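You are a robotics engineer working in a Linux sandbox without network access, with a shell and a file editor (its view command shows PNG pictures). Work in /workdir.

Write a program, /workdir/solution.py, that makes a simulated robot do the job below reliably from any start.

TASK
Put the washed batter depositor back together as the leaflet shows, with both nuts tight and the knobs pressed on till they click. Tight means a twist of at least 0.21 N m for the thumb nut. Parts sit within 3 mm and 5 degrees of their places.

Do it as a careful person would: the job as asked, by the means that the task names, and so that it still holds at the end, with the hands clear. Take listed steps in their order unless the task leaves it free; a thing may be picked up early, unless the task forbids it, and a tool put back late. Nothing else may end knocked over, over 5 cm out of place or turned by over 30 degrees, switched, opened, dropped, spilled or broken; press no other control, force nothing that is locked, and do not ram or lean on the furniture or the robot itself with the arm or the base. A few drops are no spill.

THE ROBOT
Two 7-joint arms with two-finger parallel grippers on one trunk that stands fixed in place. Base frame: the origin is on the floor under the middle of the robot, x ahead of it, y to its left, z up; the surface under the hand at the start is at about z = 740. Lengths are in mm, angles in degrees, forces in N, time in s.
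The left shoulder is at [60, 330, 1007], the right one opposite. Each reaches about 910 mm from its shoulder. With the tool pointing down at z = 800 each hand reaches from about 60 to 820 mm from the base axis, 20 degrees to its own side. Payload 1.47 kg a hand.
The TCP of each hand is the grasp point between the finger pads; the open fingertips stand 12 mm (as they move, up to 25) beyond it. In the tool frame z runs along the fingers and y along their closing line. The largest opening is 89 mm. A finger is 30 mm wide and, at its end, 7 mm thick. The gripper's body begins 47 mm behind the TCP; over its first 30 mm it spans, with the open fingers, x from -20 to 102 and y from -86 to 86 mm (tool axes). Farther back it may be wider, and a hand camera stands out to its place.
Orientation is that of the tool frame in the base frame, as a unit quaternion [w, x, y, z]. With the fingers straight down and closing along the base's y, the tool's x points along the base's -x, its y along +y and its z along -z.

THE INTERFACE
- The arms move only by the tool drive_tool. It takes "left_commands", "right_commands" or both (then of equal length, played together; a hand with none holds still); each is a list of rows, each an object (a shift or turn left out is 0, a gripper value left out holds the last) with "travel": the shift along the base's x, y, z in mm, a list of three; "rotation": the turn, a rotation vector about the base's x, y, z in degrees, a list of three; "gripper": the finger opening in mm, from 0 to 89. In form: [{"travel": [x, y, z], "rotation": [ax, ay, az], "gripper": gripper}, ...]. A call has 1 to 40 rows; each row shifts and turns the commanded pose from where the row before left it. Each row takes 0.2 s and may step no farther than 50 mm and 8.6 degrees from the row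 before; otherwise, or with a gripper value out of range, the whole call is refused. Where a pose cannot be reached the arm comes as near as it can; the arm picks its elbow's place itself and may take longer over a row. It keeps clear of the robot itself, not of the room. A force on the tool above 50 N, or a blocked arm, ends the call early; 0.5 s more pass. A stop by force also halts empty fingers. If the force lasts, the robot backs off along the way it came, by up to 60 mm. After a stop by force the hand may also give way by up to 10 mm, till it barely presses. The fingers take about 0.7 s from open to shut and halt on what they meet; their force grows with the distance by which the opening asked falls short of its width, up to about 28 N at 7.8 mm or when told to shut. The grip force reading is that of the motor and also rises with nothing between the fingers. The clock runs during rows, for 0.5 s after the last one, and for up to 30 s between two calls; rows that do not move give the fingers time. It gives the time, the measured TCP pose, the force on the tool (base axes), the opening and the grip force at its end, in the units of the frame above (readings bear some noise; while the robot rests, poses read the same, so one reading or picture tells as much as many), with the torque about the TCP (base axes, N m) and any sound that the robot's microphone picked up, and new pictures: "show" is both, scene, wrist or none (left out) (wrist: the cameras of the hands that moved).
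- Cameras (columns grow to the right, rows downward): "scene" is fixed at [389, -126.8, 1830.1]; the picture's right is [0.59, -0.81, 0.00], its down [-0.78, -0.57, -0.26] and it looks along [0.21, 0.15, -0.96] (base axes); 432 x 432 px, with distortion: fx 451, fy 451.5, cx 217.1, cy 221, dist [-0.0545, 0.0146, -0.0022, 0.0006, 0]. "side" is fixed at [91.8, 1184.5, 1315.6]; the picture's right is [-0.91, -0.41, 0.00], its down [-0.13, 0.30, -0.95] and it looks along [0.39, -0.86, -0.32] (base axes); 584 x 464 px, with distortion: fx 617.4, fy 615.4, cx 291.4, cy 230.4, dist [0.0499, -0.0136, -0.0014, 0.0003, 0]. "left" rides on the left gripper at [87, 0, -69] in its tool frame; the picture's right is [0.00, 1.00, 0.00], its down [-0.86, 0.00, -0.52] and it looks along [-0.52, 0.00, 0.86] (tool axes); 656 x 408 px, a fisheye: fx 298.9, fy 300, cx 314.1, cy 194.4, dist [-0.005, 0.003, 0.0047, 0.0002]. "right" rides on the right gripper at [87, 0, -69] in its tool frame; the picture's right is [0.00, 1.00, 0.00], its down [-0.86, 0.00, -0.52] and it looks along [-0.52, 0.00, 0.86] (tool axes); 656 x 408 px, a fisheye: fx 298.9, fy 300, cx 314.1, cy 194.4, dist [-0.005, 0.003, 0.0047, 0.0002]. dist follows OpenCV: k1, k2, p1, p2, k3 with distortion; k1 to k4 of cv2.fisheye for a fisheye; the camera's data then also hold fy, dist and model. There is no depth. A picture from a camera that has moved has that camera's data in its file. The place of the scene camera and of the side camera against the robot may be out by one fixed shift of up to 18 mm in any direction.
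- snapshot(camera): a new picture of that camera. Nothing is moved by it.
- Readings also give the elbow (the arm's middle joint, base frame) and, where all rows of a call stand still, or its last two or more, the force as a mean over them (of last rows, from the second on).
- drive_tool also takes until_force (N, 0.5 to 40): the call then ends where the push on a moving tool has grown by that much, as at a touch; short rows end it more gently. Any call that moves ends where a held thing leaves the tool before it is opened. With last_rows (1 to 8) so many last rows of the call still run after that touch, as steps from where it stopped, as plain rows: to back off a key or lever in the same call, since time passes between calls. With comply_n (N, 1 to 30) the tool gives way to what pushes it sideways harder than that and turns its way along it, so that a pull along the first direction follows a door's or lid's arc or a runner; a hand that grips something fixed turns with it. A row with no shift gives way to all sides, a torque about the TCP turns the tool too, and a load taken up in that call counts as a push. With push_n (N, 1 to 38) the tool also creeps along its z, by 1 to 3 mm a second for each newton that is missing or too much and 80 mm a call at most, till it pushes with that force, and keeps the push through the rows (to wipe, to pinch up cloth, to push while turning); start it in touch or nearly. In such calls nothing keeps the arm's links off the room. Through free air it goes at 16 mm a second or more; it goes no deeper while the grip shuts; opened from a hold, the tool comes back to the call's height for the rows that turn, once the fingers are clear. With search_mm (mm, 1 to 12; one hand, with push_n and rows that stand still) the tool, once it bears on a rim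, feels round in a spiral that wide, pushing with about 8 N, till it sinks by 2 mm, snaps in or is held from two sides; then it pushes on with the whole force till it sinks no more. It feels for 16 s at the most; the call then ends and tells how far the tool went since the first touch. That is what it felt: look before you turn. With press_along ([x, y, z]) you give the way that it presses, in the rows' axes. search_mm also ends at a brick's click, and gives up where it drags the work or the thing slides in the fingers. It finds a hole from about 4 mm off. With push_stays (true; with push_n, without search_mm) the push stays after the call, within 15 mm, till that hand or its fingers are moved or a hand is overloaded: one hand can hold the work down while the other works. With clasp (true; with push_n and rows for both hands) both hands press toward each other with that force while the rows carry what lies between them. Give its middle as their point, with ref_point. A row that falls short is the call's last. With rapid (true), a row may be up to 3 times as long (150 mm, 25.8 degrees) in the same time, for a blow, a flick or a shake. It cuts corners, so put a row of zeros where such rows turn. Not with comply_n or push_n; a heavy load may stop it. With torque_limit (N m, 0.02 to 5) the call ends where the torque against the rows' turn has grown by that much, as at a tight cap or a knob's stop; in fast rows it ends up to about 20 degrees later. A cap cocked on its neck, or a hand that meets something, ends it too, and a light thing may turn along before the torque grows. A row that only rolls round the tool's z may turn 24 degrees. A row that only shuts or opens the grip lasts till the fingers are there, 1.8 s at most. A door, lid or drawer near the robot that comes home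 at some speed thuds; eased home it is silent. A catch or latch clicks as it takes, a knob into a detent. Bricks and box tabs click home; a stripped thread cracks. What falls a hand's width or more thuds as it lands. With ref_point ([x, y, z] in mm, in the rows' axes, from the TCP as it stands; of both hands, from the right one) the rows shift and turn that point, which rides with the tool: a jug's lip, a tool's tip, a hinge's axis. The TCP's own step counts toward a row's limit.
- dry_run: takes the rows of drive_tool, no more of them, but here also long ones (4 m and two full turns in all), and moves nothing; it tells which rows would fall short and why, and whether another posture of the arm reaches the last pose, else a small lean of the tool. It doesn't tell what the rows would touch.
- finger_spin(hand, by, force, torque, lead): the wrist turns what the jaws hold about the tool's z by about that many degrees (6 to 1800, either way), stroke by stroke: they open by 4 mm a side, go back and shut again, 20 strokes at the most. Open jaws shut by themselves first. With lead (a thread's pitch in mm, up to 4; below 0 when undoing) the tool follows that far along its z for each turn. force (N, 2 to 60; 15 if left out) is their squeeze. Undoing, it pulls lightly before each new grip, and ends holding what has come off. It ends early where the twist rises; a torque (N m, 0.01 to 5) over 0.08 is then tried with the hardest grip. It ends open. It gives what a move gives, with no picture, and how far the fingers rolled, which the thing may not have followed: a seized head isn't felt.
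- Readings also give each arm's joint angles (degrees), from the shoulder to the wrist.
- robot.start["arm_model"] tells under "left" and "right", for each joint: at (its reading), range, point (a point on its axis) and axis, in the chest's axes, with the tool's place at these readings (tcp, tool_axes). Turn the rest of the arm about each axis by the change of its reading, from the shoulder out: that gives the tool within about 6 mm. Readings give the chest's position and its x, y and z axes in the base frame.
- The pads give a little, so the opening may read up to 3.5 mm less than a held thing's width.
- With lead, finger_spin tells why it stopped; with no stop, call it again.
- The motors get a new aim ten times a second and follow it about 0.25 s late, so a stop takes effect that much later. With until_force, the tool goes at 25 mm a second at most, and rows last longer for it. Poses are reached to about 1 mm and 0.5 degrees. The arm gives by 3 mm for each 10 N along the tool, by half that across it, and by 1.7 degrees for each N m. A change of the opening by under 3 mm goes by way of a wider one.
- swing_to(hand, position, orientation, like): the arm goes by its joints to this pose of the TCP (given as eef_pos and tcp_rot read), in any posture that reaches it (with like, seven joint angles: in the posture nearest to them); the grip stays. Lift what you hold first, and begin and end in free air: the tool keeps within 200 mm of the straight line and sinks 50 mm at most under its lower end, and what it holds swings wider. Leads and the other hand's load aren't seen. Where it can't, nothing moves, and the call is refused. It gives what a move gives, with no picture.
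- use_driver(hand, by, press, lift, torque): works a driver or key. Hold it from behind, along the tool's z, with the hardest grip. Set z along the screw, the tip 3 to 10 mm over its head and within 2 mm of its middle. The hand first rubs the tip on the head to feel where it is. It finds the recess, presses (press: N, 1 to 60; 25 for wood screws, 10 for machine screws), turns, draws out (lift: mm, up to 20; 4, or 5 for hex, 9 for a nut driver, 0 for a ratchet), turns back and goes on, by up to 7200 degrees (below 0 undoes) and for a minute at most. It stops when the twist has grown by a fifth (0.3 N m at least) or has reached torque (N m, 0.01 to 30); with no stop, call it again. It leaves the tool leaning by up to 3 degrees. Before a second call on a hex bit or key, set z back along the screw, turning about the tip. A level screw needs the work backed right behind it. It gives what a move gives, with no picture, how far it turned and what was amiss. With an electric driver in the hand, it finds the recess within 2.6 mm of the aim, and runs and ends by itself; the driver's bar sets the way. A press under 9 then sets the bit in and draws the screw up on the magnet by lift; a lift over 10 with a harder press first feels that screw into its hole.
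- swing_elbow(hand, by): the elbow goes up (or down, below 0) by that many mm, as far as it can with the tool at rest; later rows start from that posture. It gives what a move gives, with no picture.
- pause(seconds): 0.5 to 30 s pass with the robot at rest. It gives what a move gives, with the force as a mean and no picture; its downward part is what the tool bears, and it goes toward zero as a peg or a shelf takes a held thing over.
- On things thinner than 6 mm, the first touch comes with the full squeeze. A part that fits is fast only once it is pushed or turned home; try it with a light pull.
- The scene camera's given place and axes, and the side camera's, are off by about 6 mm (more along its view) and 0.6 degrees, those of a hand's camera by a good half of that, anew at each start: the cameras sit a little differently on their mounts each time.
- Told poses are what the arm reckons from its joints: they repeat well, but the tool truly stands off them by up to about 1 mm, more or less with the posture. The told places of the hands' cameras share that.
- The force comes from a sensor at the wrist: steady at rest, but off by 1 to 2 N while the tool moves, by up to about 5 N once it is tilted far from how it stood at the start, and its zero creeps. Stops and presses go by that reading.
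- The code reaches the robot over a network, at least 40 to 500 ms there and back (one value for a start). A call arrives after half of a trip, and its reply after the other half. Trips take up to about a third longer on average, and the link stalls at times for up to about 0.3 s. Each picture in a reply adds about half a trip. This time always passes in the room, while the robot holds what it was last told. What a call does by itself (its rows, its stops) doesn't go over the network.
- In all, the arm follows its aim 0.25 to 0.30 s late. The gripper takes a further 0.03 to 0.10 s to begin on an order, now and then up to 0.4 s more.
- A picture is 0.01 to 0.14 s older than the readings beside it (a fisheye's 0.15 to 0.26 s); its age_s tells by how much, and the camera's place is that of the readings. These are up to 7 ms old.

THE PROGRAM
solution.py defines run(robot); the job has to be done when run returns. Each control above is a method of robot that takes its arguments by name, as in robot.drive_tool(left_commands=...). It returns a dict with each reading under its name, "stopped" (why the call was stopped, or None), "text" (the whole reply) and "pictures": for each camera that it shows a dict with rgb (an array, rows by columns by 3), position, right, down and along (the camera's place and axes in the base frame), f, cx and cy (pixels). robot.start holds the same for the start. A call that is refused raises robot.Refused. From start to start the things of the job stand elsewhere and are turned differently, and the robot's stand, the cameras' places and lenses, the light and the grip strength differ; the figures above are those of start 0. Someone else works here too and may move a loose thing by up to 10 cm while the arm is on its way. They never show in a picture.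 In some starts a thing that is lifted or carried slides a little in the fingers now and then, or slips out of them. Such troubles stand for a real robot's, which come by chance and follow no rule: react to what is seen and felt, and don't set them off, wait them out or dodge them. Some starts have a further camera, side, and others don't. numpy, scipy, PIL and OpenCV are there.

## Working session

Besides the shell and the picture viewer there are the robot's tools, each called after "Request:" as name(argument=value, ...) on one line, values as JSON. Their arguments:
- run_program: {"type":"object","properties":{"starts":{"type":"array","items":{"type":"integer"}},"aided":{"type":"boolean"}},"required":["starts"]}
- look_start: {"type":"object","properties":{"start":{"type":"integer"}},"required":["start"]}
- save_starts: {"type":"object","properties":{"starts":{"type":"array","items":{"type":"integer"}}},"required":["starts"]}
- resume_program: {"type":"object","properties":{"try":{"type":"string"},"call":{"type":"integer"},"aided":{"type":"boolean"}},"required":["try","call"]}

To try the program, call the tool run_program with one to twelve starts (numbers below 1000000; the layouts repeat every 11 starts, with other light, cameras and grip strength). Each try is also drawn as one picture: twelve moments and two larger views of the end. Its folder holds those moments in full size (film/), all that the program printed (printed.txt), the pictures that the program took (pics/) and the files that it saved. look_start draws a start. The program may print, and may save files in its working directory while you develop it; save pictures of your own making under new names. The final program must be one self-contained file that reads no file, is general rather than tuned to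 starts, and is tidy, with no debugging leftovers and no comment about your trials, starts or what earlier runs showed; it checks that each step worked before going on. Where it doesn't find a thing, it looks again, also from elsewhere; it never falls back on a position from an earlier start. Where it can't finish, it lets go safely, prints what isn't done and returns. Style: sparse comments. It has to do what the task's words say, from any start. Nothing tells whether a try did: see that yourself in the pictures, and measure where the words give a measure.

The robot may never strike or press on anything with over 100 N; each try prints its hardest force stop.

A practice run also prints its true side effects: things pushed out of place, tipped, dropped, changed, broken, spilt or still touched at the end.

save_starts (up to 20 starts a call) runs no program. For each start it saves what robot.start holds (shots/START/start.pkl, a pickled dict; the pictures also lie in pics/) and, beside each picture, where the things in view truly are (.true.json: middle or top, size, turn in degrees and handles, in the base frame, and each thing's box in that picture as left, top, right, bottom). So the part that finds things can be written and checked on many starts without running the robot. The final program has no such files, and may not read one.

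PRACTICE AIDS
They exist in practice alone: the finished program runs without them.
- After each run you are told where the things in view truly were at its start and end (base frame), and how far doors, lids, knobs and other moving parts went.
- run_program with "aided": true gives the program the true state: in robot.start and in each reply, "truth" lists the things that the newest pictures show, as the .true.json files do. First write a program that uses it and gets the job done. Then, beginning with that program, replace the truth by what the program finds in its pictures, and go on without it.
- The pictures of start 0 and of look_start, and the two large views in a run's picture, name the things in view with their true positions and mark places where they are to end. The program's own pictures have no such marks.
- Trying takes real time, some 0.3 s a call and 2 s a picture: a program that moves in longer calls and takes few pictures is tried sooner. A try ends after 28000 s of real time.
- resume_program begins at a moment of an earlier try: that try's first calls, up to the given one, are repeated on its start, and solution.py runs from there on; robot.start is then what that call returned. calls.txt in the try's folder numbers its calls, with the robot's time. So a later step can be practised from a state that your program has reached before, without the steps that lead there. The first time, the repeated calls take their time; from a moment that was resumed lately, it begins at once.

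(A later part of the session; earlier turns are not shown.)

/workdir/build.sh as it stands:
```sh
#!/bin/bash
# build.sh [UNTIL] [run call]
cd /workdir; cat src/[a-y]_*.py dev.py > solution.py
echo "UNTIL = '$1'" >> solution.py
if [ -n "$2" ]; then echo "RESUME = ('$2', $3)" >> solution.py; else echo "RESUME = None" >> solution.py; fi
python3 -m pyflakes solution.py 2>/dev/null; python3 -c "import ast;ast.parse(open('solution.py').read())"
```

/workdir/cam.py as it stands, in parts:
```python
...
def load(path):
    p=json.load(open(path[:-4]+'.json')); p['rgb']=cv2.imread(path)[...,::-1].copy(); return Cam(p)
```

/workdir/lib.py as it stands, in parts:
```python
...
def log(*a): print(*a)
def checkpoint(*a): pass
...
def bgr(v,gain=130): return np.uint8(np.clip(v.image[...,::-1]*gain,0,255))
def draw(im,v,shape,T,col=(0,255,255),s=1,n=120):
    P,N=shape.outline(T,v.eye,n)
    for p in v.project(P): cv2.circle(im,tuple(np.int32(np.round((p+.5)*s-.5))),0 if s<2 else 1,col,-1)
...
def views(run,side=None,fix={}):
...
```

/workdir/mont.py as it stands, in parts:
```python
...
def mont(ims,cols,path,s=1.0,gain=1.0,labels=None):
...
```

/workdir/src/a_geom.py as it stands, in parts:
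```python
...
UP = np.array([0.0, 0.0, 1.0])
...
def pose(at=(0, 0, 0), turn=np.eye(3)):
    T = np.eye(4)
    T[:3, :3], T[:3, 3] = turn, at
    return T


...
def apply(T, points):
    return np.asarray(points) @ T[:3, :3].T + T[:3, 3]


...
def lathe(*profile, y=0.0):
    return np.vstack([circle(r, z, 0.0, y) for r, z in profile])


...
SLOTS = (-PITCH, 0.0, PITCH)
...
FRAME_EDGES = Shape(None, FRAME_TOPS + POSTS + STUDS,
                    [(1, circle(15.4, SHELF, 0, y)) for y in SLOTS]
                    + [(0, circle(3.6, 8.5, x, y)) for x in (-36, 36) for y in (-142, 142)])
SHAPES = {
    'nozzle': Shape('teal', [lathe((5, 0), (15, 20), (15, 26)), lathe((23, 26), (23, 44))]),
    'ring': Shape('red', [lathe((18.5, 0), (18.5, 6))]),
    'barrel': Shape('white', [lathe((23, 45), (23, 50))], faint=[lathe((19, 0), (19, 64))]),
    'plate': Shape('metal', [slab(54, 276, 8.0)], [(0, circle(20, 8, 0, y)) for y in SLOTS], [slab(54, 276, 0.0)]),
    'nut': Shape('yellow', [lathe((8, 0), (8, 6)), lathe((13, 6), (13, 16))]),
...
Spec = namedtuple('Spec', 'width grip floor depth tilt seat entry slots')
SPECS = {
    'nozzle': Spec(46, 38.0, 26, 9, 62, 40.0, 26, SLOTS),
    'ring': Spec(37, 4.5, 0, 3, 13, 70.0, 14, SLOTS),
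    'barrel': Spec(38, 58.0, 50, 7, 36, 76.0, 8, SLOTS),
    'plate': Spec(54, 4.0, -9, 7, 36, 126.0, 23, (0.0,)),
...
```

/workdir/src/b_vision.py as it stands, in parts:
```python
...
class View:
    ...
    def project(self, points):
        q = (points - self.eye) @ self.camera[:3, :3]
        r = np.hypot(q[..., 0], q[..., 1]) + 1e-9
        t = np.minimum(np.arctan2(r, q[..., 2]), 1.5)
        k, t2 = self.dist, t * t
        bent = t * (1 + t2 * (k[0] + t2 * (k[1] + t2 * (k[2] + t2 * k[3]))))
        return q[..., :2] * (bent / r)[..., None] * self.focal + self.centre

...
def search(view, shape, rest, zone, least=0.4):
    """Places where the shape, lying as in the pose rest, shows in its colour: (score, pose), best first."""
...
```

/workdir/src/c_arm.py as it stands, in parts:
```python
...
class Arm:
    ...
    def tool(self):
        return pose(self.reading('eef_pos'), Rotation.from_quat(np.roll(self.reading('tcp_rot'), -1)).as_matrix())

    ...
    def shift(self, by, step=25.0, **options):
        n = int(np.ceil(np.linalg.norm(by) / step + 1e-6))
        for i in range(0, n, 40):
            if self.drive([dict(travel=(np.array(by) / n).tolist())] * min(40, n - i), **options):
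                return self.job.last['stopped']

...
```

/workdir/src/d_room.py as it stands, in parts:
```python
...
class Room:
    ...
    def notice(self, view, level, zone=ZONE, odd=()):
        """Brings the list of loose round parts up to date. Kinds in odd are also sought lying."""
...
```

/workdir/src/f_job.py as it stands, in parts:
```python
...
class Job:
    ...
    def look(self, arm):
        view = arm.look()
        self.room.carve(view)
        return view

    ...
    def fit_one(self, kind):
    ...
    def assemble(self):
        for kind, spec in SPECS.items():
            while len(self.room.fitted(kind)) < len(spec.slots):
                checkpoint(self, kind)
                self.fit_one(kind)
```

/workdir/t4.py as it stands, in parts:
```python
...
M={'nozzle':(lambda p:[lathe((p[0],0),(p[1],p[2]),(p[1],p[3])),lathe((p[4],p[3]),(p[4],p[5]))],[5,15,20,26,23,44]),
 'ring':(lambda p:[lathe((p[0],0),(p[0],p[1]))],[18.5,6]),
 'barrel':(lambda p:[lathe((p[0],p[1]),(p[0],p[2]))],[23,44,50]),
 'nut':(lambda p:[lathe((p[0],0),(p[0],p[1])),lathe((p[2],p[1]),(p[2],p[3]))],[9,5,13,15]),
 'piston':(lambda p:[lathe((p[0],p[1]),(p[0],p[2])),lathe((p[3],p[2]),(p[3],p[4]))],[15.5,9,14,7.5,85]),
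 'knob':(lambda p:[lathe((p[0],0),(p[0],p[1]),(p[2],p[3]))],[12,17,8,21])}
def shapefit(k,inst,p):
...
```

View /workdir/runs/009_start2/film.png

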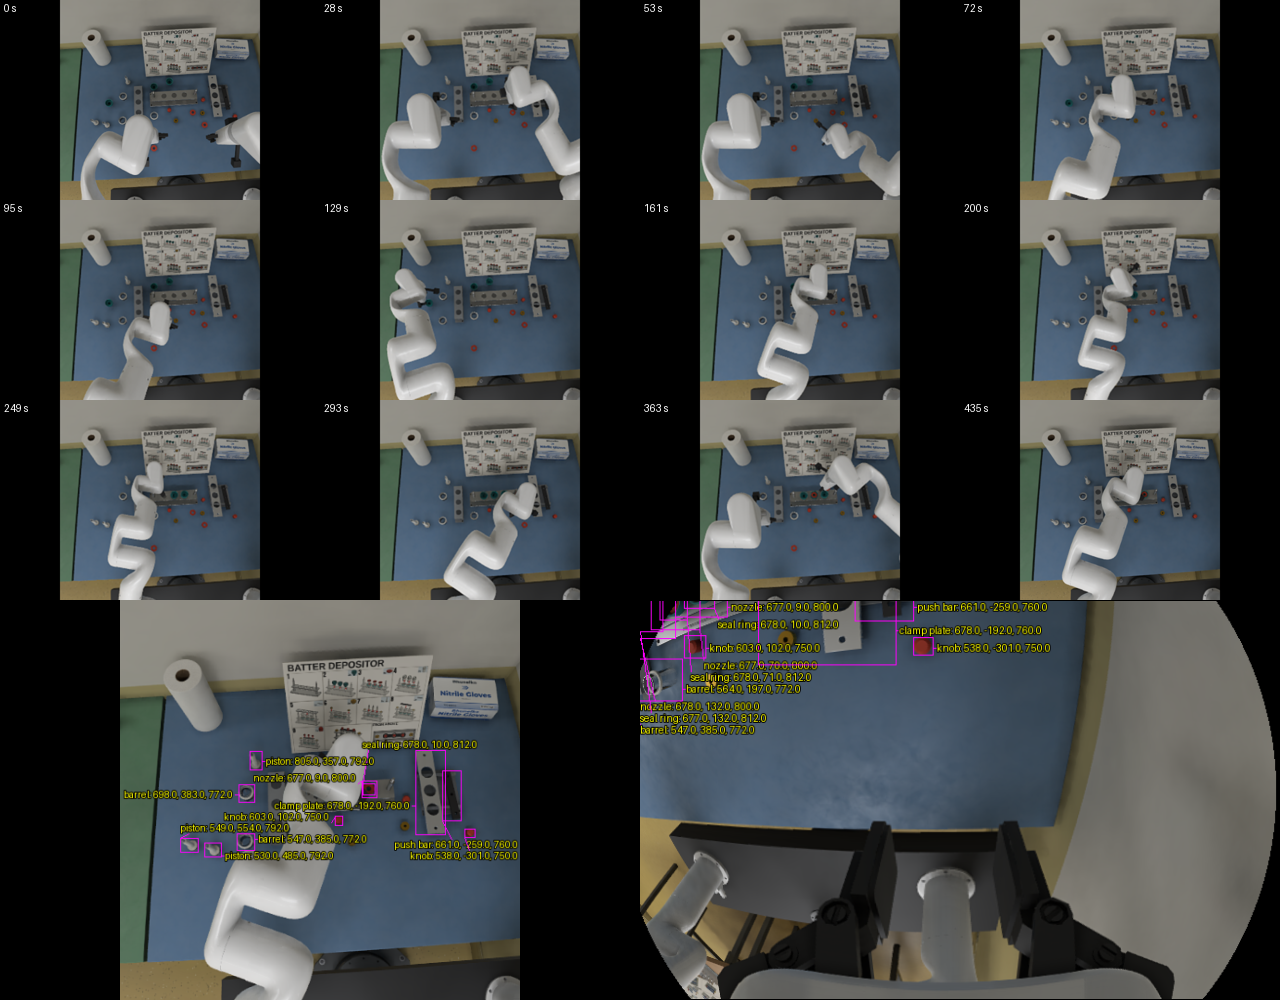

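```bash
cd /workdir && cat mont.py t4.py; cat shots/2/pics/*scene*.true.json | python3 -c "
import json,sys
d=json.load(sys.stdin)
for t in (d if isinstance(d,list) else d.get('things',d)): print(json.dumps(t)[:260])
" | head -40
```

```text
import cv2,numpy as np
def mont(ims,cols,path,s=1.0,gain=1.0,labels=None):
    ims=[cv2.convertScaleAbs(cv2.resize(i,None,fx=s,fy=s,interpolation=cv2.INTER_CUBIC if s>=1 else cv2.INTER_AREA),alpha=gain) for i in ims]
    H=max(i.shape[0] for i in ims); W=max(i.shape[1] for i in ims)
    o=np.zeros((H*((len(ims)+cols-1)//cols),W*cols,3),np.uint8)
    for k,i in enumerate(ims):
        r,c=divmod(k,cols); o[r*H:r*H+i.shape[0],c*W:c*W+i.shape[1]]=i
        cv2.putText(o,str(labels[k] if labels else k),(c*W+4,r*H+16),0,.55,(0,255,255),1)
    cv2.imwrite(path,o)
from lib import *
from scipy.optimize import least_squares
from scipy.spatial import cKDTree
M={'nozzle':(lambda p:[lathe((p[0],0),(p[1],p[2]),(p[1],p[3])),lathe((p[4],p[3]),(p[4],p[5]))],[5,15,20,26,23,44]),
 'ring':(lambda p:[lathe((p[0],0),(p[0],p[1]))],[18.5,6]),
 'barrel':(lambda p:[lathe((p[0],p[1]),(p[0],p[2]))],[23,44,50]),
 'nut':(lambda p:[lathe((p[0],0),(p[0],p[1])),lathe((p[2],p[1]),(p[2],p[3]))],[9,5,13,15]),
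 'piston':(lambda p:[lathe((p[0],p[1]),(p[0],p[2])),lathe((p[3],p[2]),(p[3],p[4]))],[15.5,9,14,7.5,85]),
 'knob':(lambda p:[lathe((p[0],0),(p[0],p[1]),(p[2],p[3]))],[12,17,8,21])}
def shapefit(k,inst,p):
    f=M[k][0]; col=SHAPES[k].colour; p0=np.array(p,float); p=p0.copy()
    for reach in(4,3,2,1.5):
        sh=Shape(col,f(p)); obs=[]
        for I in inst:
            I[0],m=fit(sh,I[0],I[1],reaches=(2,1))
            for v in I[1]:
                P,N=sh.outline(I[0],v.eye,70); uv,n,off,ok=v.edges(P,N,reach,col); ok&=v.shows(P)
                obs.append((I,v,(uv+off[:,None]*n)[ok]))
        def res(p,d=np.zeros(3)):
            sh=Shape(col,f(p)); out=[]
            for I,v,q in obs:
                P,N=sh.outline(pose(d)@I[0],v.eye,300); uv=v.project(P); n=unit(v.project(P+.1*N)-uv); i=cKDTree(uv).query(q)[1]
                out.append(((uv[i]-q)*n[i]).sum(1))
            return np.concatenate(out)
        e=res(p); A=[(res(p+d)-e)/.2 for d in np.eye(len(p))*.2]; own=np.concatenate([np.full(len(q),[I is J for J in inst].index(True)) for I,v,q in obs])
        for d in np.eye(3)[:2]*.2:
            g=(res(p,d)-e)/.2; A+=[g*(own==j) for j in range(len(inst))]
        A=np.array(A+[e*0+1]).T; x=np.zeros(A.shape[1])
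        for _ in range(10):
            w=1/(1+((e+A@x)/.5)**2); x=-np.linalg.solve((A.T*w)@A+np.eye(len(x))*.5,(A.T*w)@e)
        p+=x[:len(p)]
    print(k,len(inst),len(obs),p,'bias px',x[-1].round(2),'mad',np.median(abs(e+A@x)).round(2)); return p
if __name__=='__main__':
  inst={k:[] for k in M}
  for s in (0,1,3,6,7):
    L=pickle.load(open(f'runs/007_start{s}/log.pkl','rb'))
    for h in('left','right'):
        fix,F=pickle.load(open(f'v/cal{s}{h}.pkl','rb')); vs=[View(p,r[c+'_width'],fix) for c,p,r,t in L if c==h][:8]
        for k in M:
            G=[]
            for v in vs:
                for sc,T in search(v,SHAPES[k],pose(UP*(F[2,3]-.8)),ZONE,.6):
                    for g in G:
                        if np.linalg.norm(g[0][:2,3]-T[:2,3])<12: g[1].append(v); break
                    else: G.append([T,[v]])
            inst[k]+=[g for g in G if len(g[1])>=3][:3]
  for k in M: shapefit(k,inst[k],M[k][1])
{"name": "nozzle", "centre": [753.0, 189.0, 762.0], "size": [46.0, 46.0, 44.0], "yaw": 102.0, "tilt": 0, "foot_top_z": [740.0, 784.0], "box": [195, 179, 211, 196]}
{"name": "seal ring", "centre": [378.0, 209.0, 743.0], "size": [37.0, 37.0, 6.0], "yaw": -127.0, "tilt": 0, "foot_top_z": [740.0, 746.0], "box": [196, 313, 210, 327]}
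{"name": "barrel", "centre": [698.0, 383.0, 772.0], "size": [46.0, 46.0, 64.0], "yaw": -135.0, "tilt": 0, "foot_top_z": [740.0, 804.0], "box": [128, 199, 145, 218]}
{"name": "piston", "centre": [549.0, 554.0, 792.0], "size": [31.0, 31.0, 105.0], "yaw": 26.0, "tilt": 0, "foot_top_z": [740.0, 845.0], "box": [65, 257, 84, 272]}
{"name": "nozzle", "centre": [783.0, 89.0, 762.0], "size": [46.0, 46.0, 44.0], "yaw": -153.0, "tilt": 0, "foot_top_z": [740.0, 784.0], "box": [229, 167, 245, 184]}
{"name": "seal ring", "centre": [498.0, -107.0, 743.0], "size": [37.0, 37.0, 6.0], "yaw": 9.0, "tilt": 0, "foot_top_z": [740.0, 746.0], "box": [305, 263, 319, 276]}
{"name": "barrel", "centre": [547.0, 385.0, 772.0], "size": [46.0, 46.0, 64.0], "yaw": -9.0, "tilt": 0, "foot_top_z": [740.0, 804.0], "box": [126, 252, 145, 270]}
{"name": "piston", "centre": [530.0, 485.0, 792.0], "size": [31.0, 31.0, 105.0], "yaw": -10.0, "tilt": 0, "foot_top_z": [740.0, 845.0], "box": [91, 262, 109, 277]}
{"name": "nozzle", "centre": [663.0, 471.0, 762.0], "size": [46.0, 46.0, 44.0], "yaw": 110.0, "tilt": 0, "foot_top_z": [740.0, 784.0], "box": [97, 214, 115, 231]}
{"name": "seal ring", "centre": [580.0, -43.0, 743.0], "size": [37.0, 37.0, 6.0], "yaw": -78.0, "tilt": 0, "foot_top_z": [740.0, 746.0], "box": [281, 237, 293, 249]}
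{"name": "barrel", "centre": [564.0, 197.0, 772.0], "size": [46.0, 46.0, 64.0], "yaw": 93.0, "tilt": 0, "foot_top_z": [740.0, 804.0], "box": [195, 241, 212, 260]}
{"name": "piston", "centre": [805.0, 357.0, 792.0], "size": [31.0, 31.0, 105.0], "yaw": 85.0, "tilt": 0, "foot_top_z": [740.0, 845.0], "box": [140, 163, 153, 183]}
{"name": "clamp plate", "centre": [678.0, -192.0, 760.0], "size": [276.0, 54.0, 8.0], "yaw": 0.0, "tilt": 0, "foot_top_z": [756.0, 764.0], "box": [319, 162, 351, 253]}
{"name": "push bar", "centre": [661.0, -259.0, 760.0], "size": [160.0, 24.0, 8.0], "yaw": 3.0, "tilt": 0, "foot_top_z": [756.0, 764.0], "box": [348, 184, 368, 238]}
{"name": "knob", "centre": [603.0, 102.0, 750.0], "size": [24.0, 24.0, 21.0], "yaw": 70.0, "tilt": 0, "foot_top_z": [740.0, 761.0], "box": [232, 233, 240, 243]}
{"name": "knob", "centre": [538.0, -301.0, 750.0], "size": [24.0, 24.0, 21.0], "yaw": 52.0, "tilt": 0, "foot_top_z": [740.0, 761.0], "box": [372, 247, 383, 254]}
```

```bash
cd /workdir && cat > u1.py <<'E'
from lib import *
import gzip
def state(run,n=None):
    fs=sorted(glob.glob(f'/workdir/runs/{run}/state_*.pkl'),key=lambda f:int(f.split('_')[-1][:-4]))
    return pickle.load(gzip.open(fs[0] if n is None else f'/workdir/runs/{run}/state_{n}.pkl'))
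def fixes(run):
    a=state(run)[0]; return {d['side']:d['fix'] for d in a},{d['side']:d['frame'] for d in a}
def crop(v,at,r=90,s=3,gain=130,shapes=()):
    im=cv2.resize(bgr(v,gain),None,fx=s,fy=s,interpolation=cv2.INTER_CUBIC)
    for sh,T in shapes: draw(im,v,sh,T,s=s)
    c=np.int32(v.project(np.array(at,float))*s); im=cv2.copyMakeBorder(im,*[r*s]*4,cv2.BORDER_CONSTANT)
    c=np.clip(c,0,[im.shape[1]-2*r*s,im.shape[0]-2*r*s])
    return im[c[1]:c[1]+2*r*s,c[0]:c[0]+2*r*s]
if __name__=='__main__':
    run='009_start2'; fx,F=fixes(run); V={v.call:v for v in views(run,None,fx)}
    print(sorted(V))
    N=SHAPES['nozzle'];R=SHAPES['ring']
    a=pose((662.52,471.45,740.04)); b=pose((781.87,89,740.04)); c=F['left']@pose((0,0,38)); r=pose((578.95,-42.26,740.04)); rs=F['left']@pose((0,0,69))
    ims=[crop(V[k],apply(T,sh.middle),70,3,130,[(sh,T)]) for k,sh,T in((52,N,a),(55,N,a),(80,N,b),(83,N,b),(77,N,c),(147,R,r),(150,R,r),(155,R,r),(170,R,rs))]
    mont(ims,3,'v/a.png')
E
python3 u1.py
```

```text
[0, 4, 6, 8, 10, 12, 14, 17, 19, 21, 29, 31, 33, 35, 37, 39, 42, 44, 46, 52, 55, 62, 67, 77, 80, 83, 95, 100, 110, 115, 118, 127, 132, 142, 147, 150, 155, 160, 170, 174, 177, 183, 190, 200, 205, 208, 213, 218, 228]
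```

View /workdir/v/a.png

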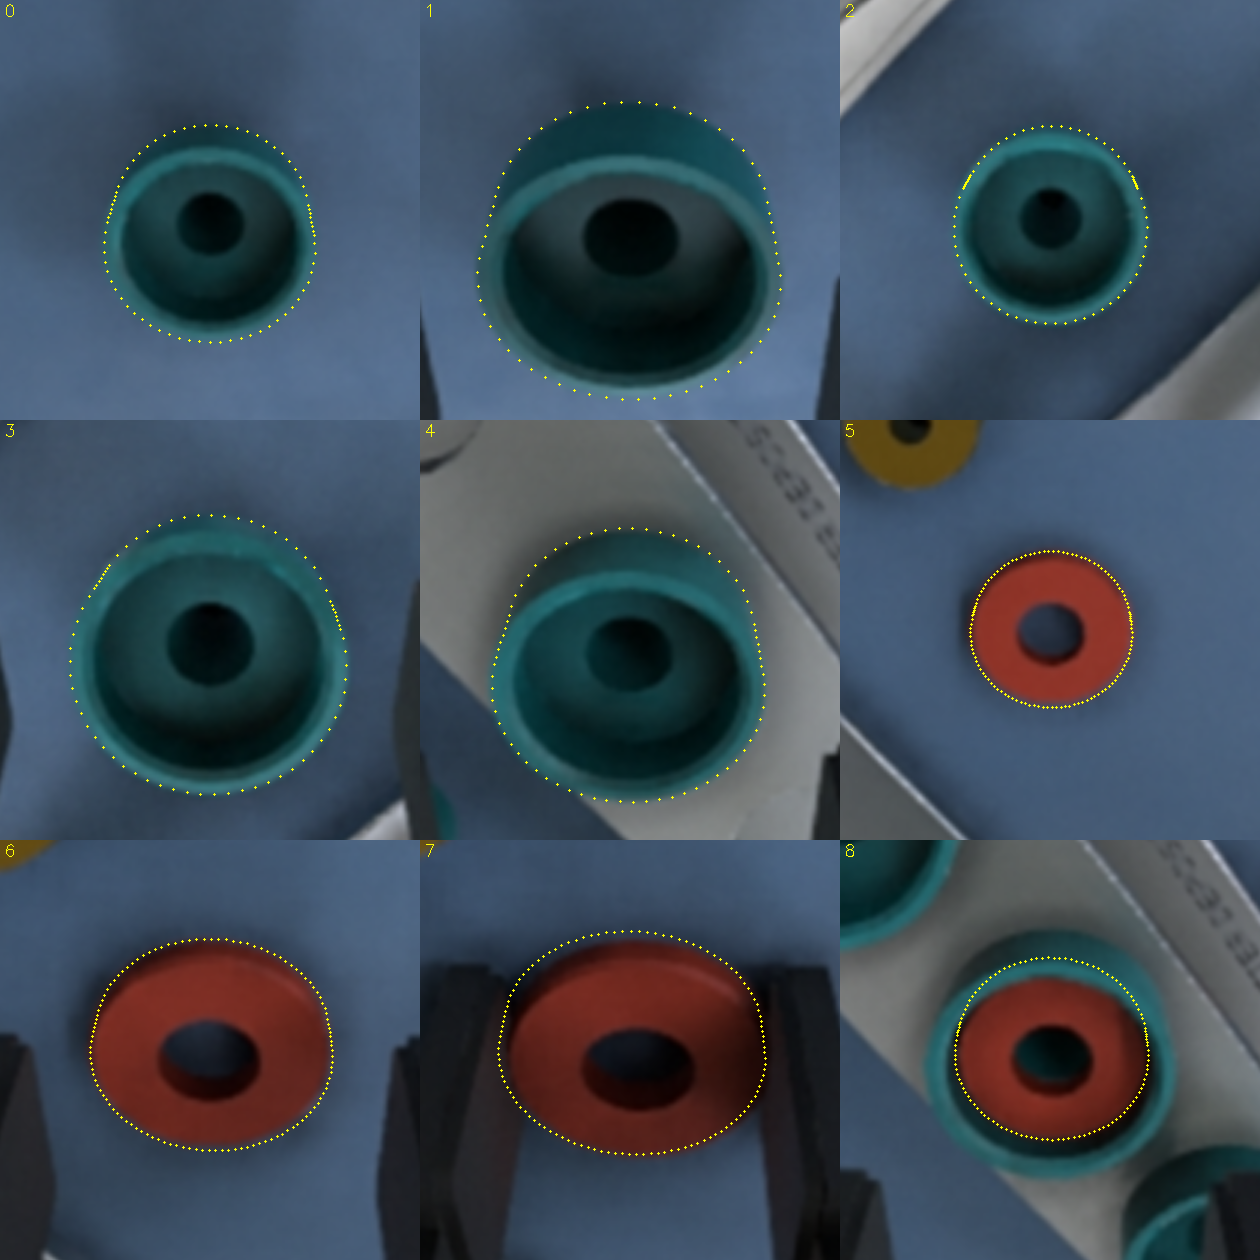

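```bash
cd /workdir && cat > u2.py <<'E'
from u1 import *
import t4,re
from t4 import shapefit,M
def instances(runs,kind):
    out=[]
    for run in runs:
        fx,F=fixes(run); V={v.call:v for v in views(run,None,fx)}; k=None; a=None
        for l in open(f'runs/{run}/log.txt'):
            w=l.split()
            if len(w)>2 and w[1]=='plan': k=w[2]
            if len(w)>2 and w[1]=='sight' and k==kind:
                if w[2]=='1': a=int(w[0])
                else:
                    p=np.array(re.search(r'\[(.*?)\]',l).group(1).split(),float); out.append([pose(p),[V[a],V[int(w[0])]]])
    return out
if __name__=='__main__':
    runs=['009_start2','009_start7']
    M['nozzle']=(lambda p:[lathe((5,0),(15,20),(15,p[0])),lathe((p[1],p[0]),(p[1],p[2]),(p[3],44))],[28,23,43,22])
    shapefit('nozzle',instances(runs,'nozzle'),M['nozzle'][1])
    M['ring']=(lambda p:[lathe((p[0]-p[1],0),(p[0],p[1]),(p[0],p[3]-p[2]),(p[0]-p[2],p[3]))],[18.3,1,1,6])
    shapefit('ring',instances(runs,'ring'),M['ring'][1])
E
python3 u2.py
```

```text
nozzle 6 12 [27.38 23.56 43.02 20.25] bias px -0.6 mad 0.26
ring 6 12 [18.52  0.35  1.21  6.11] bias px -0.35 mad 0.2
```

```bash
cd /workdir && python3 - <<'E'
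import re
p='src/a_geom.py'; s=open(p).read()
s=s.replace("[lathe((5, 0), (15, 20), (15, 26)), lathe((23, 26), (23, 44))]","[lathe((5, 0), (15, 20), (15, 28)), lathe((22.9, 28), (22.9, 42.8), (21, 44))]")
s=s.replace("[lathe((18.5, 0), (18.5, 6))]","[lathe((17.8, 0), (18.3, 0.6), (18.3, 4.8), (17.1, 6))]")
s=s.replace("Spec(46, 38.0, 26, 9, 62, 40.0, 26, SLOTS)","Spec(46, 38.0, 28, 8, 62, 38.0, 28, SLOTS)")
s=s.replace("Spec(37, 4.5, 0, 3, 13, 70.0, 14, SLOTS)","Spec(37, 4.5, 0, 3, 13, 69.0, 13, SLOTS)")
s=s.replace("Spec(38, 58.0, 50, 7, 36, 76.0, 8, SLOTS)","Spec(38, 58.0, 50, 7, 36, 75.0, 7, SLOTS)")
open(p,'w').write(s)
E
./build.sh piston 009_start2 228; tail -3 runs/009_start2/calls.txt | cut -c1-200
```

```text
226 431.4 s drive_tool
227 433.1 s drive_tool
228 434.4 s drive_tool
```

Request:
resume_program(try="009_start2", call=228, aided=true)

```text
start 2: the program ran to its end; ended at 448 s after 6 calls; force stops 0; side effects: none; picture: runs/010_start2/film.png
truly, at the start (base frame, mm): nozzle middle [753.0, 189.0, 762.0], turned 102.0 degrees; seal ring middle [378.0, 209.0, 743.0], turned -127.0 degrees; barrel middle [698.0, 383.0, 772.0], turned -135.0 degrees; piston middle [549.0, 554.0, 792.0], turned 26.0 degrees; nozzle middle [783.0, 89.0, 762.0], turned -153.0 degrees; seal ring middle [498.0, -107.0, 743.0], turned 9.0 degrees; barrel middle [547.0, 385.0, 772.0], turned -9.0 degrees; piston middle [530.0, 485.0, 792.0], turned -10.0 degrees; nozzle middle [663.0, 471.0, 762.0], turned 110.0 degrees; seal ring middle [580.0, -43.0, 743.0], turned -78.0 degrees; barrel middle [564.0, 197.0, 772.0], turned 93.0 degrees; piston middle [805.0, 357.0, 792.0], turned 85.0 degrees; clamp plate middle [678.0, -192.0, 760.0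], turned 0.0 degrees; push bar middle [661.0, -259.0, 760.0], turned 3.0 degrees; knob middle [603.0, 102.0, 750.0], turned 70.0 degrees; knob middle [538.0, -301.0, 750.0], turned 52.0 degrees
truly, at the end (base frame, mm): nozzle middle [678.0, 132.0, 800.0], turned 132.0 degrees; seal ring middle [677.0, 132.0, 812.0], turned 103.0 degrees; barrel middle [698.0, 383.0, 772.0], turned -135.0 degrees; piston middle [549.0, 554.0, 792.0], turned 26.0 degrees; nozzle middle [677.0, 9.0, 800.0], turned 147.0 degrees; seal ring middle [678.0, 10.0, 812.0], turned 49.0 degrees; barrel middle [547.0, 385.0, 772.0], turned -9.0 degrees; piston middle [530.0, 485.0, 792.0], turned -10.0 degrees; nozzle middle [677.0, 70.0, 800.0], turned 72.0 degrees; seal ring middle [678.0, 71.0, 812.0], turned -81.0 degrees; barrel middle [545.0, 145.0, 772.0], turned 92.0 degrees; piston middle [805.0, 357.0, 792.0], turned 85.0 degrees; clamp plate middle [678.0, -192.0, 760.0], turned 0.0 degrees; push bar middle [661.0, -259.0, 760.0], turned 3.0 degrees; knob middle [603.0, 102.0, 750.0], turned 70.0 degrees; knob middle [538.0, -301.0, 750.0], turned 52.0 degrees
Traceback (most recent call last):
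  File "solution.py", line 1331, in run
    job.assemble()
    ~~~~~~~~~~~~^^
  File "solution.py", line 1253, in assemble
    self.fit_one(kind)
    ~~~~~~~~~~~~^^^^^^
  File "solution.py", line 1229, in fit_one
    plan = self.take(self.choose(self.room.loose(kind), slots), slots)
  File "solution.py", line 1157, in take
    raise Trouble('it has moved')
<run_path>.Trouble: it has moved
```

```bash
cd /workdir && cut -c1-200 runs/010_start2/log.txt | head -20; ls runs/010_start2 runs/010_start2/pics | tail -20; cat > u3.py <<'E'
from u1 import *
run=sys.argv[1]; calls=[int(a) for a in sys.argv[2:]]
V=views(run); n0=int(open(f'runs/{run}/log.txt').readline().split()[0])
V=[v for v in V if v.call>0]
print([v.call+n0 for v in V])
if calls: V=[v for v in V if v.call+n0 in calls]
mont([bgr(v) for v in V],2,'v/a.png',labels=[v.call+n0 for v in V])
E
python3 u3.py 010_start2
```

```text
228 CHECKPOINT barrel 0 434.4
228 plan barrel [563.38 197.88 787.32] 0.0 left 0.1 [-120.    0.] 49 62.0 [-127.5    0. ]
229     drive l 1  [678.4, 135.8, 894.0] F [-0.2, 0.5, 0.2] w 79.2 0.0 E 256  
230     drive l 6  [563.3, 198.4, 909.5] F [0.4, 0.3, 0.2] w 79.2 0.1 E 305  
231     drive l 2 {'show': 'wrist'} [563.6, 198.1, 909.6] F [0.4, 0.4, 0.1] w 79.2 0.0 E 305  
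231   sight 1 [563.48 196.98 740.04] 0.81 free [562.87 195.04 741.21] 1.97 0.81
231 plan barrel [563.48 196.98 787.54] 0.0 left 0.0 [-120.    0.] 49 62.0 [-127.5    0. ]
232     drive l 1  [563.6, 198.1, 909.6] F [0.1, 0.4, 0.2] w 49.3 0.0 E 305  
233     drive l 4  [563.4, 196.5, 838.9] F [0.1, 0.4, 0.3] w 49.3 0.1 E 300  
234     drive l 2 {'show': 'wrist'} [563.5, 196.6, 839.2] F [0.2, 0.3, 0.2] w 49.3 0.0 E 300  
234   sight 2 [563.48 196.98 740.04] 0.41 free [562.87 195.04 741.21] 1.97 0.41
234 Traceback (most recent call last):
  File "solution.py", line 1331, in run
    job.assemble()
    ~~~~~~~~~~~~^^
  File "solution.py", line 1253, in assemble
    self.fit_one(kind)
    ~~~~~~~~~~~~^^^^^^
  File "solution.py", line 1229, in fit_one
    plan = self.take(self.choose(self.room.loose(kind), slots), slots)
runs/010_start2:
calls.txt
film
film.png
log.txt
pics
printed.txt
rec.pkl
solution.py
state_228.pkl
views_228.pkl

runs/010_start2/pics:
270_left.json
270_left.png
273_left.json
273_left.png
276_left.json
276_left.png
[231, 234]
```

View /workdir/v/a.png

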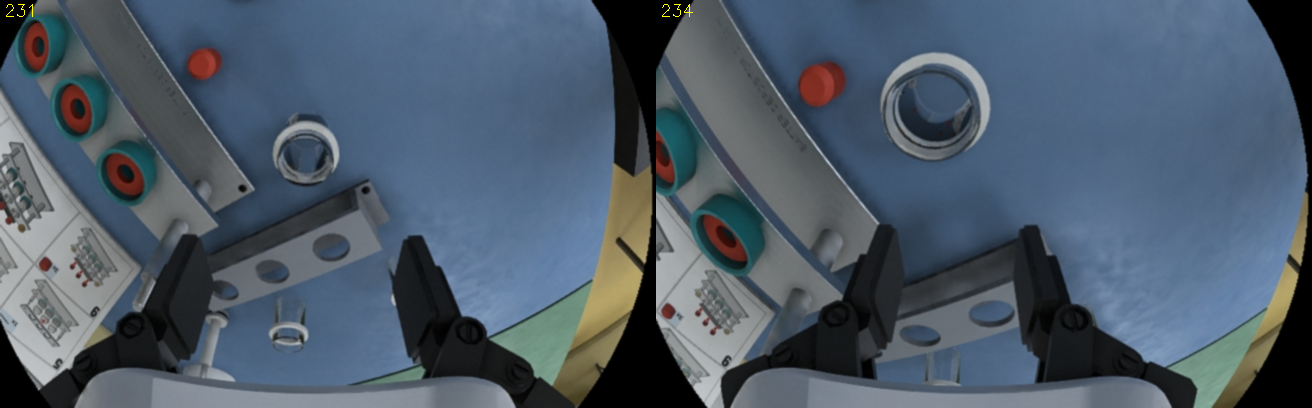

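```bash
cd /workdir && python3 - <<'E'
p='src/f_job.py'; s=open(p).read()
s=s.replace("""                checkpoint(self, kind)
                self.fit_one(kind)
""","""                checkpoint(self, kind)
                try:
                    self.fit_one(kind)
                except Trouble as trouble:
                    log('TROUBLE', trouble)
                    self.troubles = getattr(self, 'troubles', 0) + 1
                    if self.load or self.troubles > 3:
                        raise
                    arm = self.busy
                    arm.shift(UP * 70)
                    x, y = arm.tool[:2, 3]
                    self.room.notice(self.look(arm), arm.frame[2, 3], (x - 150, x + 150, y - 150, y + 150))
""")
open(p,'w').write(s)
E
./build.sh piston 009_start2 228
```

```text
(no output)
```

Request:
resume_program(try="009_start2", call=228, aided=true)

```text
start 2: the program ran to its end; ended at 732 s after 152 calls; force stops 0; side effects: none; picture: runs/011_start2/film.png
truly, at the start (base frame, mm): nozzle middle [753.0, 189.0, 762.0], turned 102.0 degrees; seal ring middle [378.0, 209.0, 743.0], turned -127.0 degrees; barrel middle [698.0, 383.0, 772.0], turned -135.0 degrees; piston middle [549.0, 554.0, 792.0], turned 26.0 degrees; nozzle middle [783.0, 89.0, 762.0], turned -153.0 degrees; seal ring middle [498.0, -107.0, 743.0], turned 9.0 degrees; barrel middle [547.0, 385.0, 772.0], turned -9.0 degrees; piston middle [530.0, 485.0, 792.0], turned -10.0 degrees; nozzle middle [663.0, 471.0, 762.0], turned 110.0 degrees; seal ring middle [580.0, -43.0, 743.0], turned -78.0 degrees; barrel middle [564.0, 197.0, 772.0], turned 93.0 degrees; piston middle [805.0, 357.0, 792.0], turned 85.0 degrees; clamp plate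 middle [678.0, -192.0, 760.0], turned 0.0 degrees; push bar middle [661.0, -259.0, 760.0], turned 3.0 degrees; knob middle [603.0, 102.0, 750.0], turned 70.0 degrees; knob middle [538.0, -301.0, 750.0], turned 52.0 degrees
truly, at the end (base frame, mm): nozzle middle [678.0, 132.0, 800.0], turned 132.0 degrees; seal ring middle [677.0, 132.0, 812.0], turned 103.0 degrees; barrel middle [678.0, 71.0, 847.0], turned -150.0 degrees; piston middle [549.0, 554.0, 792.0], turned 26.0 degrees; nozzle middle [677.0, 8.0, 800.0], turned 147.0 degrees; seal ring middle [678.0, 9.0, 812.0], turned 49.0 degrees; barrel middle [677.0, 9.0, 847.0], turned 43.0 degrees; piston middle [530.0, 485.0, 792.0], turned -10.0 degrees; nozzle middle [678.0, 71.0, 800.0], turned 73.0 degrees; seal ring middle [678.0, 71.0, 812.0], turned -80.0 degrees; barrel middle [677.0, 133.0, 847.0], turned 85.0 degrees; piston middle [805.0, 357.0, 792.0], turned 85.0 degrees; clamp plate middle [677.0, 71.0, 869.0], turned 90.0 degrees; push bar middle [661.0, -259.0, 760.0], turned 3.0 degrees; knob middle [603.0, 102.0, 750.0], turned 70.0 degrees; knob middle [538.0, -301.0, 750.0], turned 52.0 degrees
```

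```bash
cd /workdir && grep -v "^[0-9]*     " runs/011_start2/log.txt | cut -c1-200; tail -22 runs/011_start2/log.txt | cut -c1-420
```

```text
228 CHECKPOINT barrel 0 434.4
228 plan barrel [563.38 197.88 787.32] 0.0 left 0.1 [-120.    0.] 49 62.0 [-127.5    0. ]
231   sight 1 [563.31 197.37 740.04] 0.86 free [562.76 194.96 741.59] 2.34 0.88
231 plan barrel [563.31 197.37 787.54] 0.0 left 0.0 [-120.    0.] 49 62.0 [-127.5    0. ]
234   sight 2 [563.31 197.37 740.04] 0.43 free [562.76 194.96 741.59] 2.34 0.44
234 TROUBLE it has moved
236 CHECKPOINT barrel 0 450.1
236 plan barrel [544.47 145.59 787.54] 0.0 left 0.0 [-120.    0.] 49 62.0 [-127.5    0. ]
239   sight 1 [544.3  145.64 740.04] 0.85 free [543.09 142.96 741.33] 3.07 0.89
239 plan barrel [544.3  145.64 787.54] 0.0 left 0.0 [-120.    0.] 49 62.0 [-127.5    0. ]
242   sight 2 [544.25 145.45 740.04] 0.56 free [545.49 146.46 740.49] 2.19 0.73
247   grip barrel 37.2 27.4 [0.2 0.6 0.3]
247   in hand [ 0.67  0.11 -0.97] -0.75 0.77
252   in hand [ 0.21 -0.03 -0.25] 0.07 0.85
259   lowered [ 0.48 -0.1   0.48] [0.4 0.4 0.6]
262   check [-0.67 -0.02  1.04] 0.57
262 CHECKPOINT barrel 1 494.3
262 plan barrel [697.75 382.88 787.32] 0.0 left 0.21 [-105.    0.] 49 0.0 [-120.    0.]
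265   sight 1 [697.95 382.74 740.04] 0.82 free [697.42 379.54 741.97] 3.15 0.88
265 plan barrel [697.95 382.74 787.54] 0.0 left 0.04 [-105.    0.] 49 0.0 [-120.    0.]
268   sight 2 [697.81 382.53 740.04] 0.67 free [698.61 383.56 740.76] 1.97 0.73
276   grip barrel 37.5 23.4 [0.1 0.5 0.2]
276   in hand [ 0.65  0.09 -0.96] -1.01 0.81
281   in hand [ 0.24 -0.01 -0.26] 0.24 0.81
288   lowered [0.83 0.03 0.26] [0.8 0.4 0.5]
291   check [-0.2   0.48  1.34] 0.63
291 CHECKPOINT barrel 2 543.2
291 plan barrel [545.6  388.64 787.32] 0.0 left 0.72 [-97.5   6. ] 49 -62.0 [-45.   6.]
294   sight 1 [545.99 385.81 740.04] 0.84 free [545.92 383.43 742.18] 2.11 0.87
294 plan barrel [545.99 385.81 787.54] 0.0 left 0.55 [-97.5   6. ] 49 -62.0 [-45.   6.]
297   sight 2 [545.86 385.54 740.04] 0.62 free [546.85 387.14 740.77] 2.65 0.7
301   grip barrel 38.1 22.8 [1.2 0.4 0.9]
301   in hand [ 0.78  0.11 -1.07] -1.47 0.75
306   in hand [ 0.15 -0.14 -0.19] 0.02 0.84
313   lowered [ 0.67 -0.19  0.46] [0.7 0.3 0.8]
316   check [-0.25  0.04  1.18] 0.66
316 CHECKPOINT plate 0 586.7
316 flat []
316 flat []
316 flat []
316 flat []
316 flat [(np.float64(1.13), array([ 615.18, -190.59,  763.82]), np.float64(90.0)), (np.float64(1.01), array([ 615.18, -190.59,  763.82]), np.float64(90.0))]
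316 flat [(np.float64(1.83), array([ 677.3 , -191.18,  763.82]), np.float64(90.2)), (np.float64(1.51), array([ 677.3 , -191.18,  763.82]), np.float64(90.2)), (np.float64(1.45), array([ 677.3 , -191.18
316 plan plate [ 677.3  -191.18  763.82] 0.0 right 3.83 [ 0.21 24.  ] 65 0.0 [90.04 24.  ]
320 plan plate [ 677.   -191.51  763.61] 0.0 right 3.16 [ 0.06 24.  ] 65 0.0 [90.04 24.  ]
328   grip plate 54.0 22.8 [-1.  -0.6  0.3]
328   in hand [-0.15  0.05  0.52] 0.06 0.71
333   in hand [ 0.08 -0.06  0.24] -0.02 0.66
340   lowered [-0.16  0.98 23.17] [-0.5 -0.6 -1.2]
341   searched [-0.16 -0.02 -1.43] [ 0.1 -1.1  0.5]
344   check [-0.21  0.75 -0.58] 0.79
344 CHECKPOINT nut 0 651.5
344 plan nut [532.73  67.77 747.82] 0.0 left 0.7 [0. 0.] 37 122.0 [-120.    0.]
348   sight 1 [530.07  67.8  740.04] 0.54 free [529.67  67.84 739.2 ] 0.7 0.51
348 plan nut [530.07  67.8  748.04] 0.0 left 0.2 [0. 0.] 37 122.0 [-120.    0.]
351   sight 2 [529.63  67.89 740.04] 0.44 free [531.59  67.85 742.41] 0.42 0.6
351 TROUBLE it has moved
353 CHECKPOINT nut 0 670.9
353 plan nut [530.07  67.8  748.04] 0.0 left 0.2 [0. 0.] 37 122.0 [-120.    0.]
356   sight 1 [529.91  67.89 740.04] 0.57 free [529.81  67.96 739.64] 0.57 0.54
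356 plan nut [529.91  67.89 748.04] 0.0 left 0.2 [0. 0.] 37 122.0 [-120.    0.]
359   sight 2 [529.99  67.76 740.04] 0.45 free [530.7   67.91 740.95] 0.94 0.5
368   grip nut 27.7 27.6 [0.8 0.6 0.2]
368   in hand [-0.    0.01 -0.73] 0.04 0.43
372   in hand [ 1.2  -0.03 -0.82] -0.57 0.45
379   lowered [-0.52  0.32  0.97] [1.1 0.7 0.5]
380   spun [-1.22 -0.28 13.07]
380 exit
380 cpu 28.57
366     drive l 2  [529.8, 68.2, 770.1] F [1.0, 0.4, 0.2] w 36.7 0.0 E 245  
367     drive l 1  [530.1, 68.2, 770.2] F [0.7, 0.5, 0.4] w 27.7 27.2 E 245  
368     drive l 2 {'show': 'wrist'} [530.2, 68.1, 770.2] F [0.8, 0.6, 0.2] w 27.7 27.6 E 245  
368   grip nut 27.7 27.6 [0.8 0.6 0.2]
368   in hand [-0.    0.01 -0.73] 0.04 0.43
369     drive l 4  [529.8, 68.2, 799.9] F [0.8, 0.7, -0.4] w 27.7 27.2 E 252  
370     drive l 6  [529.9, 68.2, 932.1] F [0.8, 0.3, -0.1] w 27.7 27.0 E 274  
371     drive l 18  [677.2, 193.0, 937.4] F [0.9, 0.3, -0.4] w 27.7 27.0 E 310  
372     drive l 2 {'show': 'wrist'} [677.0, 193.1, 937.3] F [1.1, 0.5, -0.5] w 27.7 27.1 E 310  
372   in hand [ 1.2  -0.03 -0.82] -0.57 0.45
373     drive l 3  [677.1, 192.6, 921.7] F [1.0, 0.5, -0.4] w 27.7 27.2 E 310  
374     drive l 2  [677.0, 192.5, 921.8] F [0.9, 0.4, -0.6] w 27.7 27.2 E 311  
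375     drive l 2  [676.0, 192.9, 921.8] F [1.0, 0.4, -0.5] w 27.7 26.7 E 311  
376     drive l 2  [677.0, 192.9, 922.7] F [1.0, 0.4, -0.2] w 27.7 26.9 E 310  
377     drive l 2  [677.0, 192.7, 920.8] F [1.1, 0.5, 0.0] w 27.7 27.1 E 310  
378     drive l 2  [675.9, 193.0, 922.4] F [1.0, 0.5, -0.4] w 27.7 27.2 E 311  
379     drive l 6 {'until_force': 4} [676.2, 193.1, 919.9] F [1.1, 0.7, 0.5] w 27.7 27.1 E 312 stopped in row 6 (left hand): the force on the tool changed by as much as was asked; the commanded pose now lies on the row's line, as far along as the tool got ["stopped in row 6 (left hand): the force on the tool changed by as much as was asked; the commanded pose now lies on the row's line, as far along as the tool got"]
379   lowered [-0.52  0.32  0.97] [1.1 0.7 0.5]
380     finge l 0 {'by': 1800, 'lead': 1.25, 'torque': 0.3} [675.5, 192.5, 917.0] F [1.0, 0.6, 0.1] w 0.0 22.5 E 280 the grip shut on nothing ['heard: thud', 'fingers rolled: 60.0', 'strokes: 1', 'stopped: the grip shut on nothing']
380   spun [-1.22 -0.28 13.07]
380 exit
380 cpu 28.57
```

```bash
cd /workdir && cat > u4.py <<'E'
from u1 import *
run='011_start2'; fx,F=fixes(run); V={v.call+228:v for v in views(run,None,fx)}
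N=SHAPES['nut']; a=pose((529.99,67.76,740.04))
ims=[crop(V[k],apply(T,N.middle),r,s,160,[(N,T)]) for k,T,r,s in((348,a,35,6),(351,a,52,4),(368,a,70,3))]
ims.append(crop(V[372],V[372].tool[:3,3]-UP*30,105,2,160,[(FRAME_EDGES,F['left'])]))
ims.append(crop(V[344],V[344].tool[:3,3]-UP*70,210,1,160,[(FRAME_EDGES,F['right'])]))
ims.append(crop(V[333],V[333].tool[:3,3]-UP*70,210,1,160,[(FRAME_EDGES,F['right'])]))
mont(ims,3,'v/a.png')
E
python3 u4.py; ls runs/011_start2/film
```

```text
00_433s.png
01_457s.png
02_482s.png
03_508s.png
04_536s.png
05_565s.png
06_565s.png
07_602s.png
08_634s.png
09_668s.png
10_704s.png
11_732s.png
```

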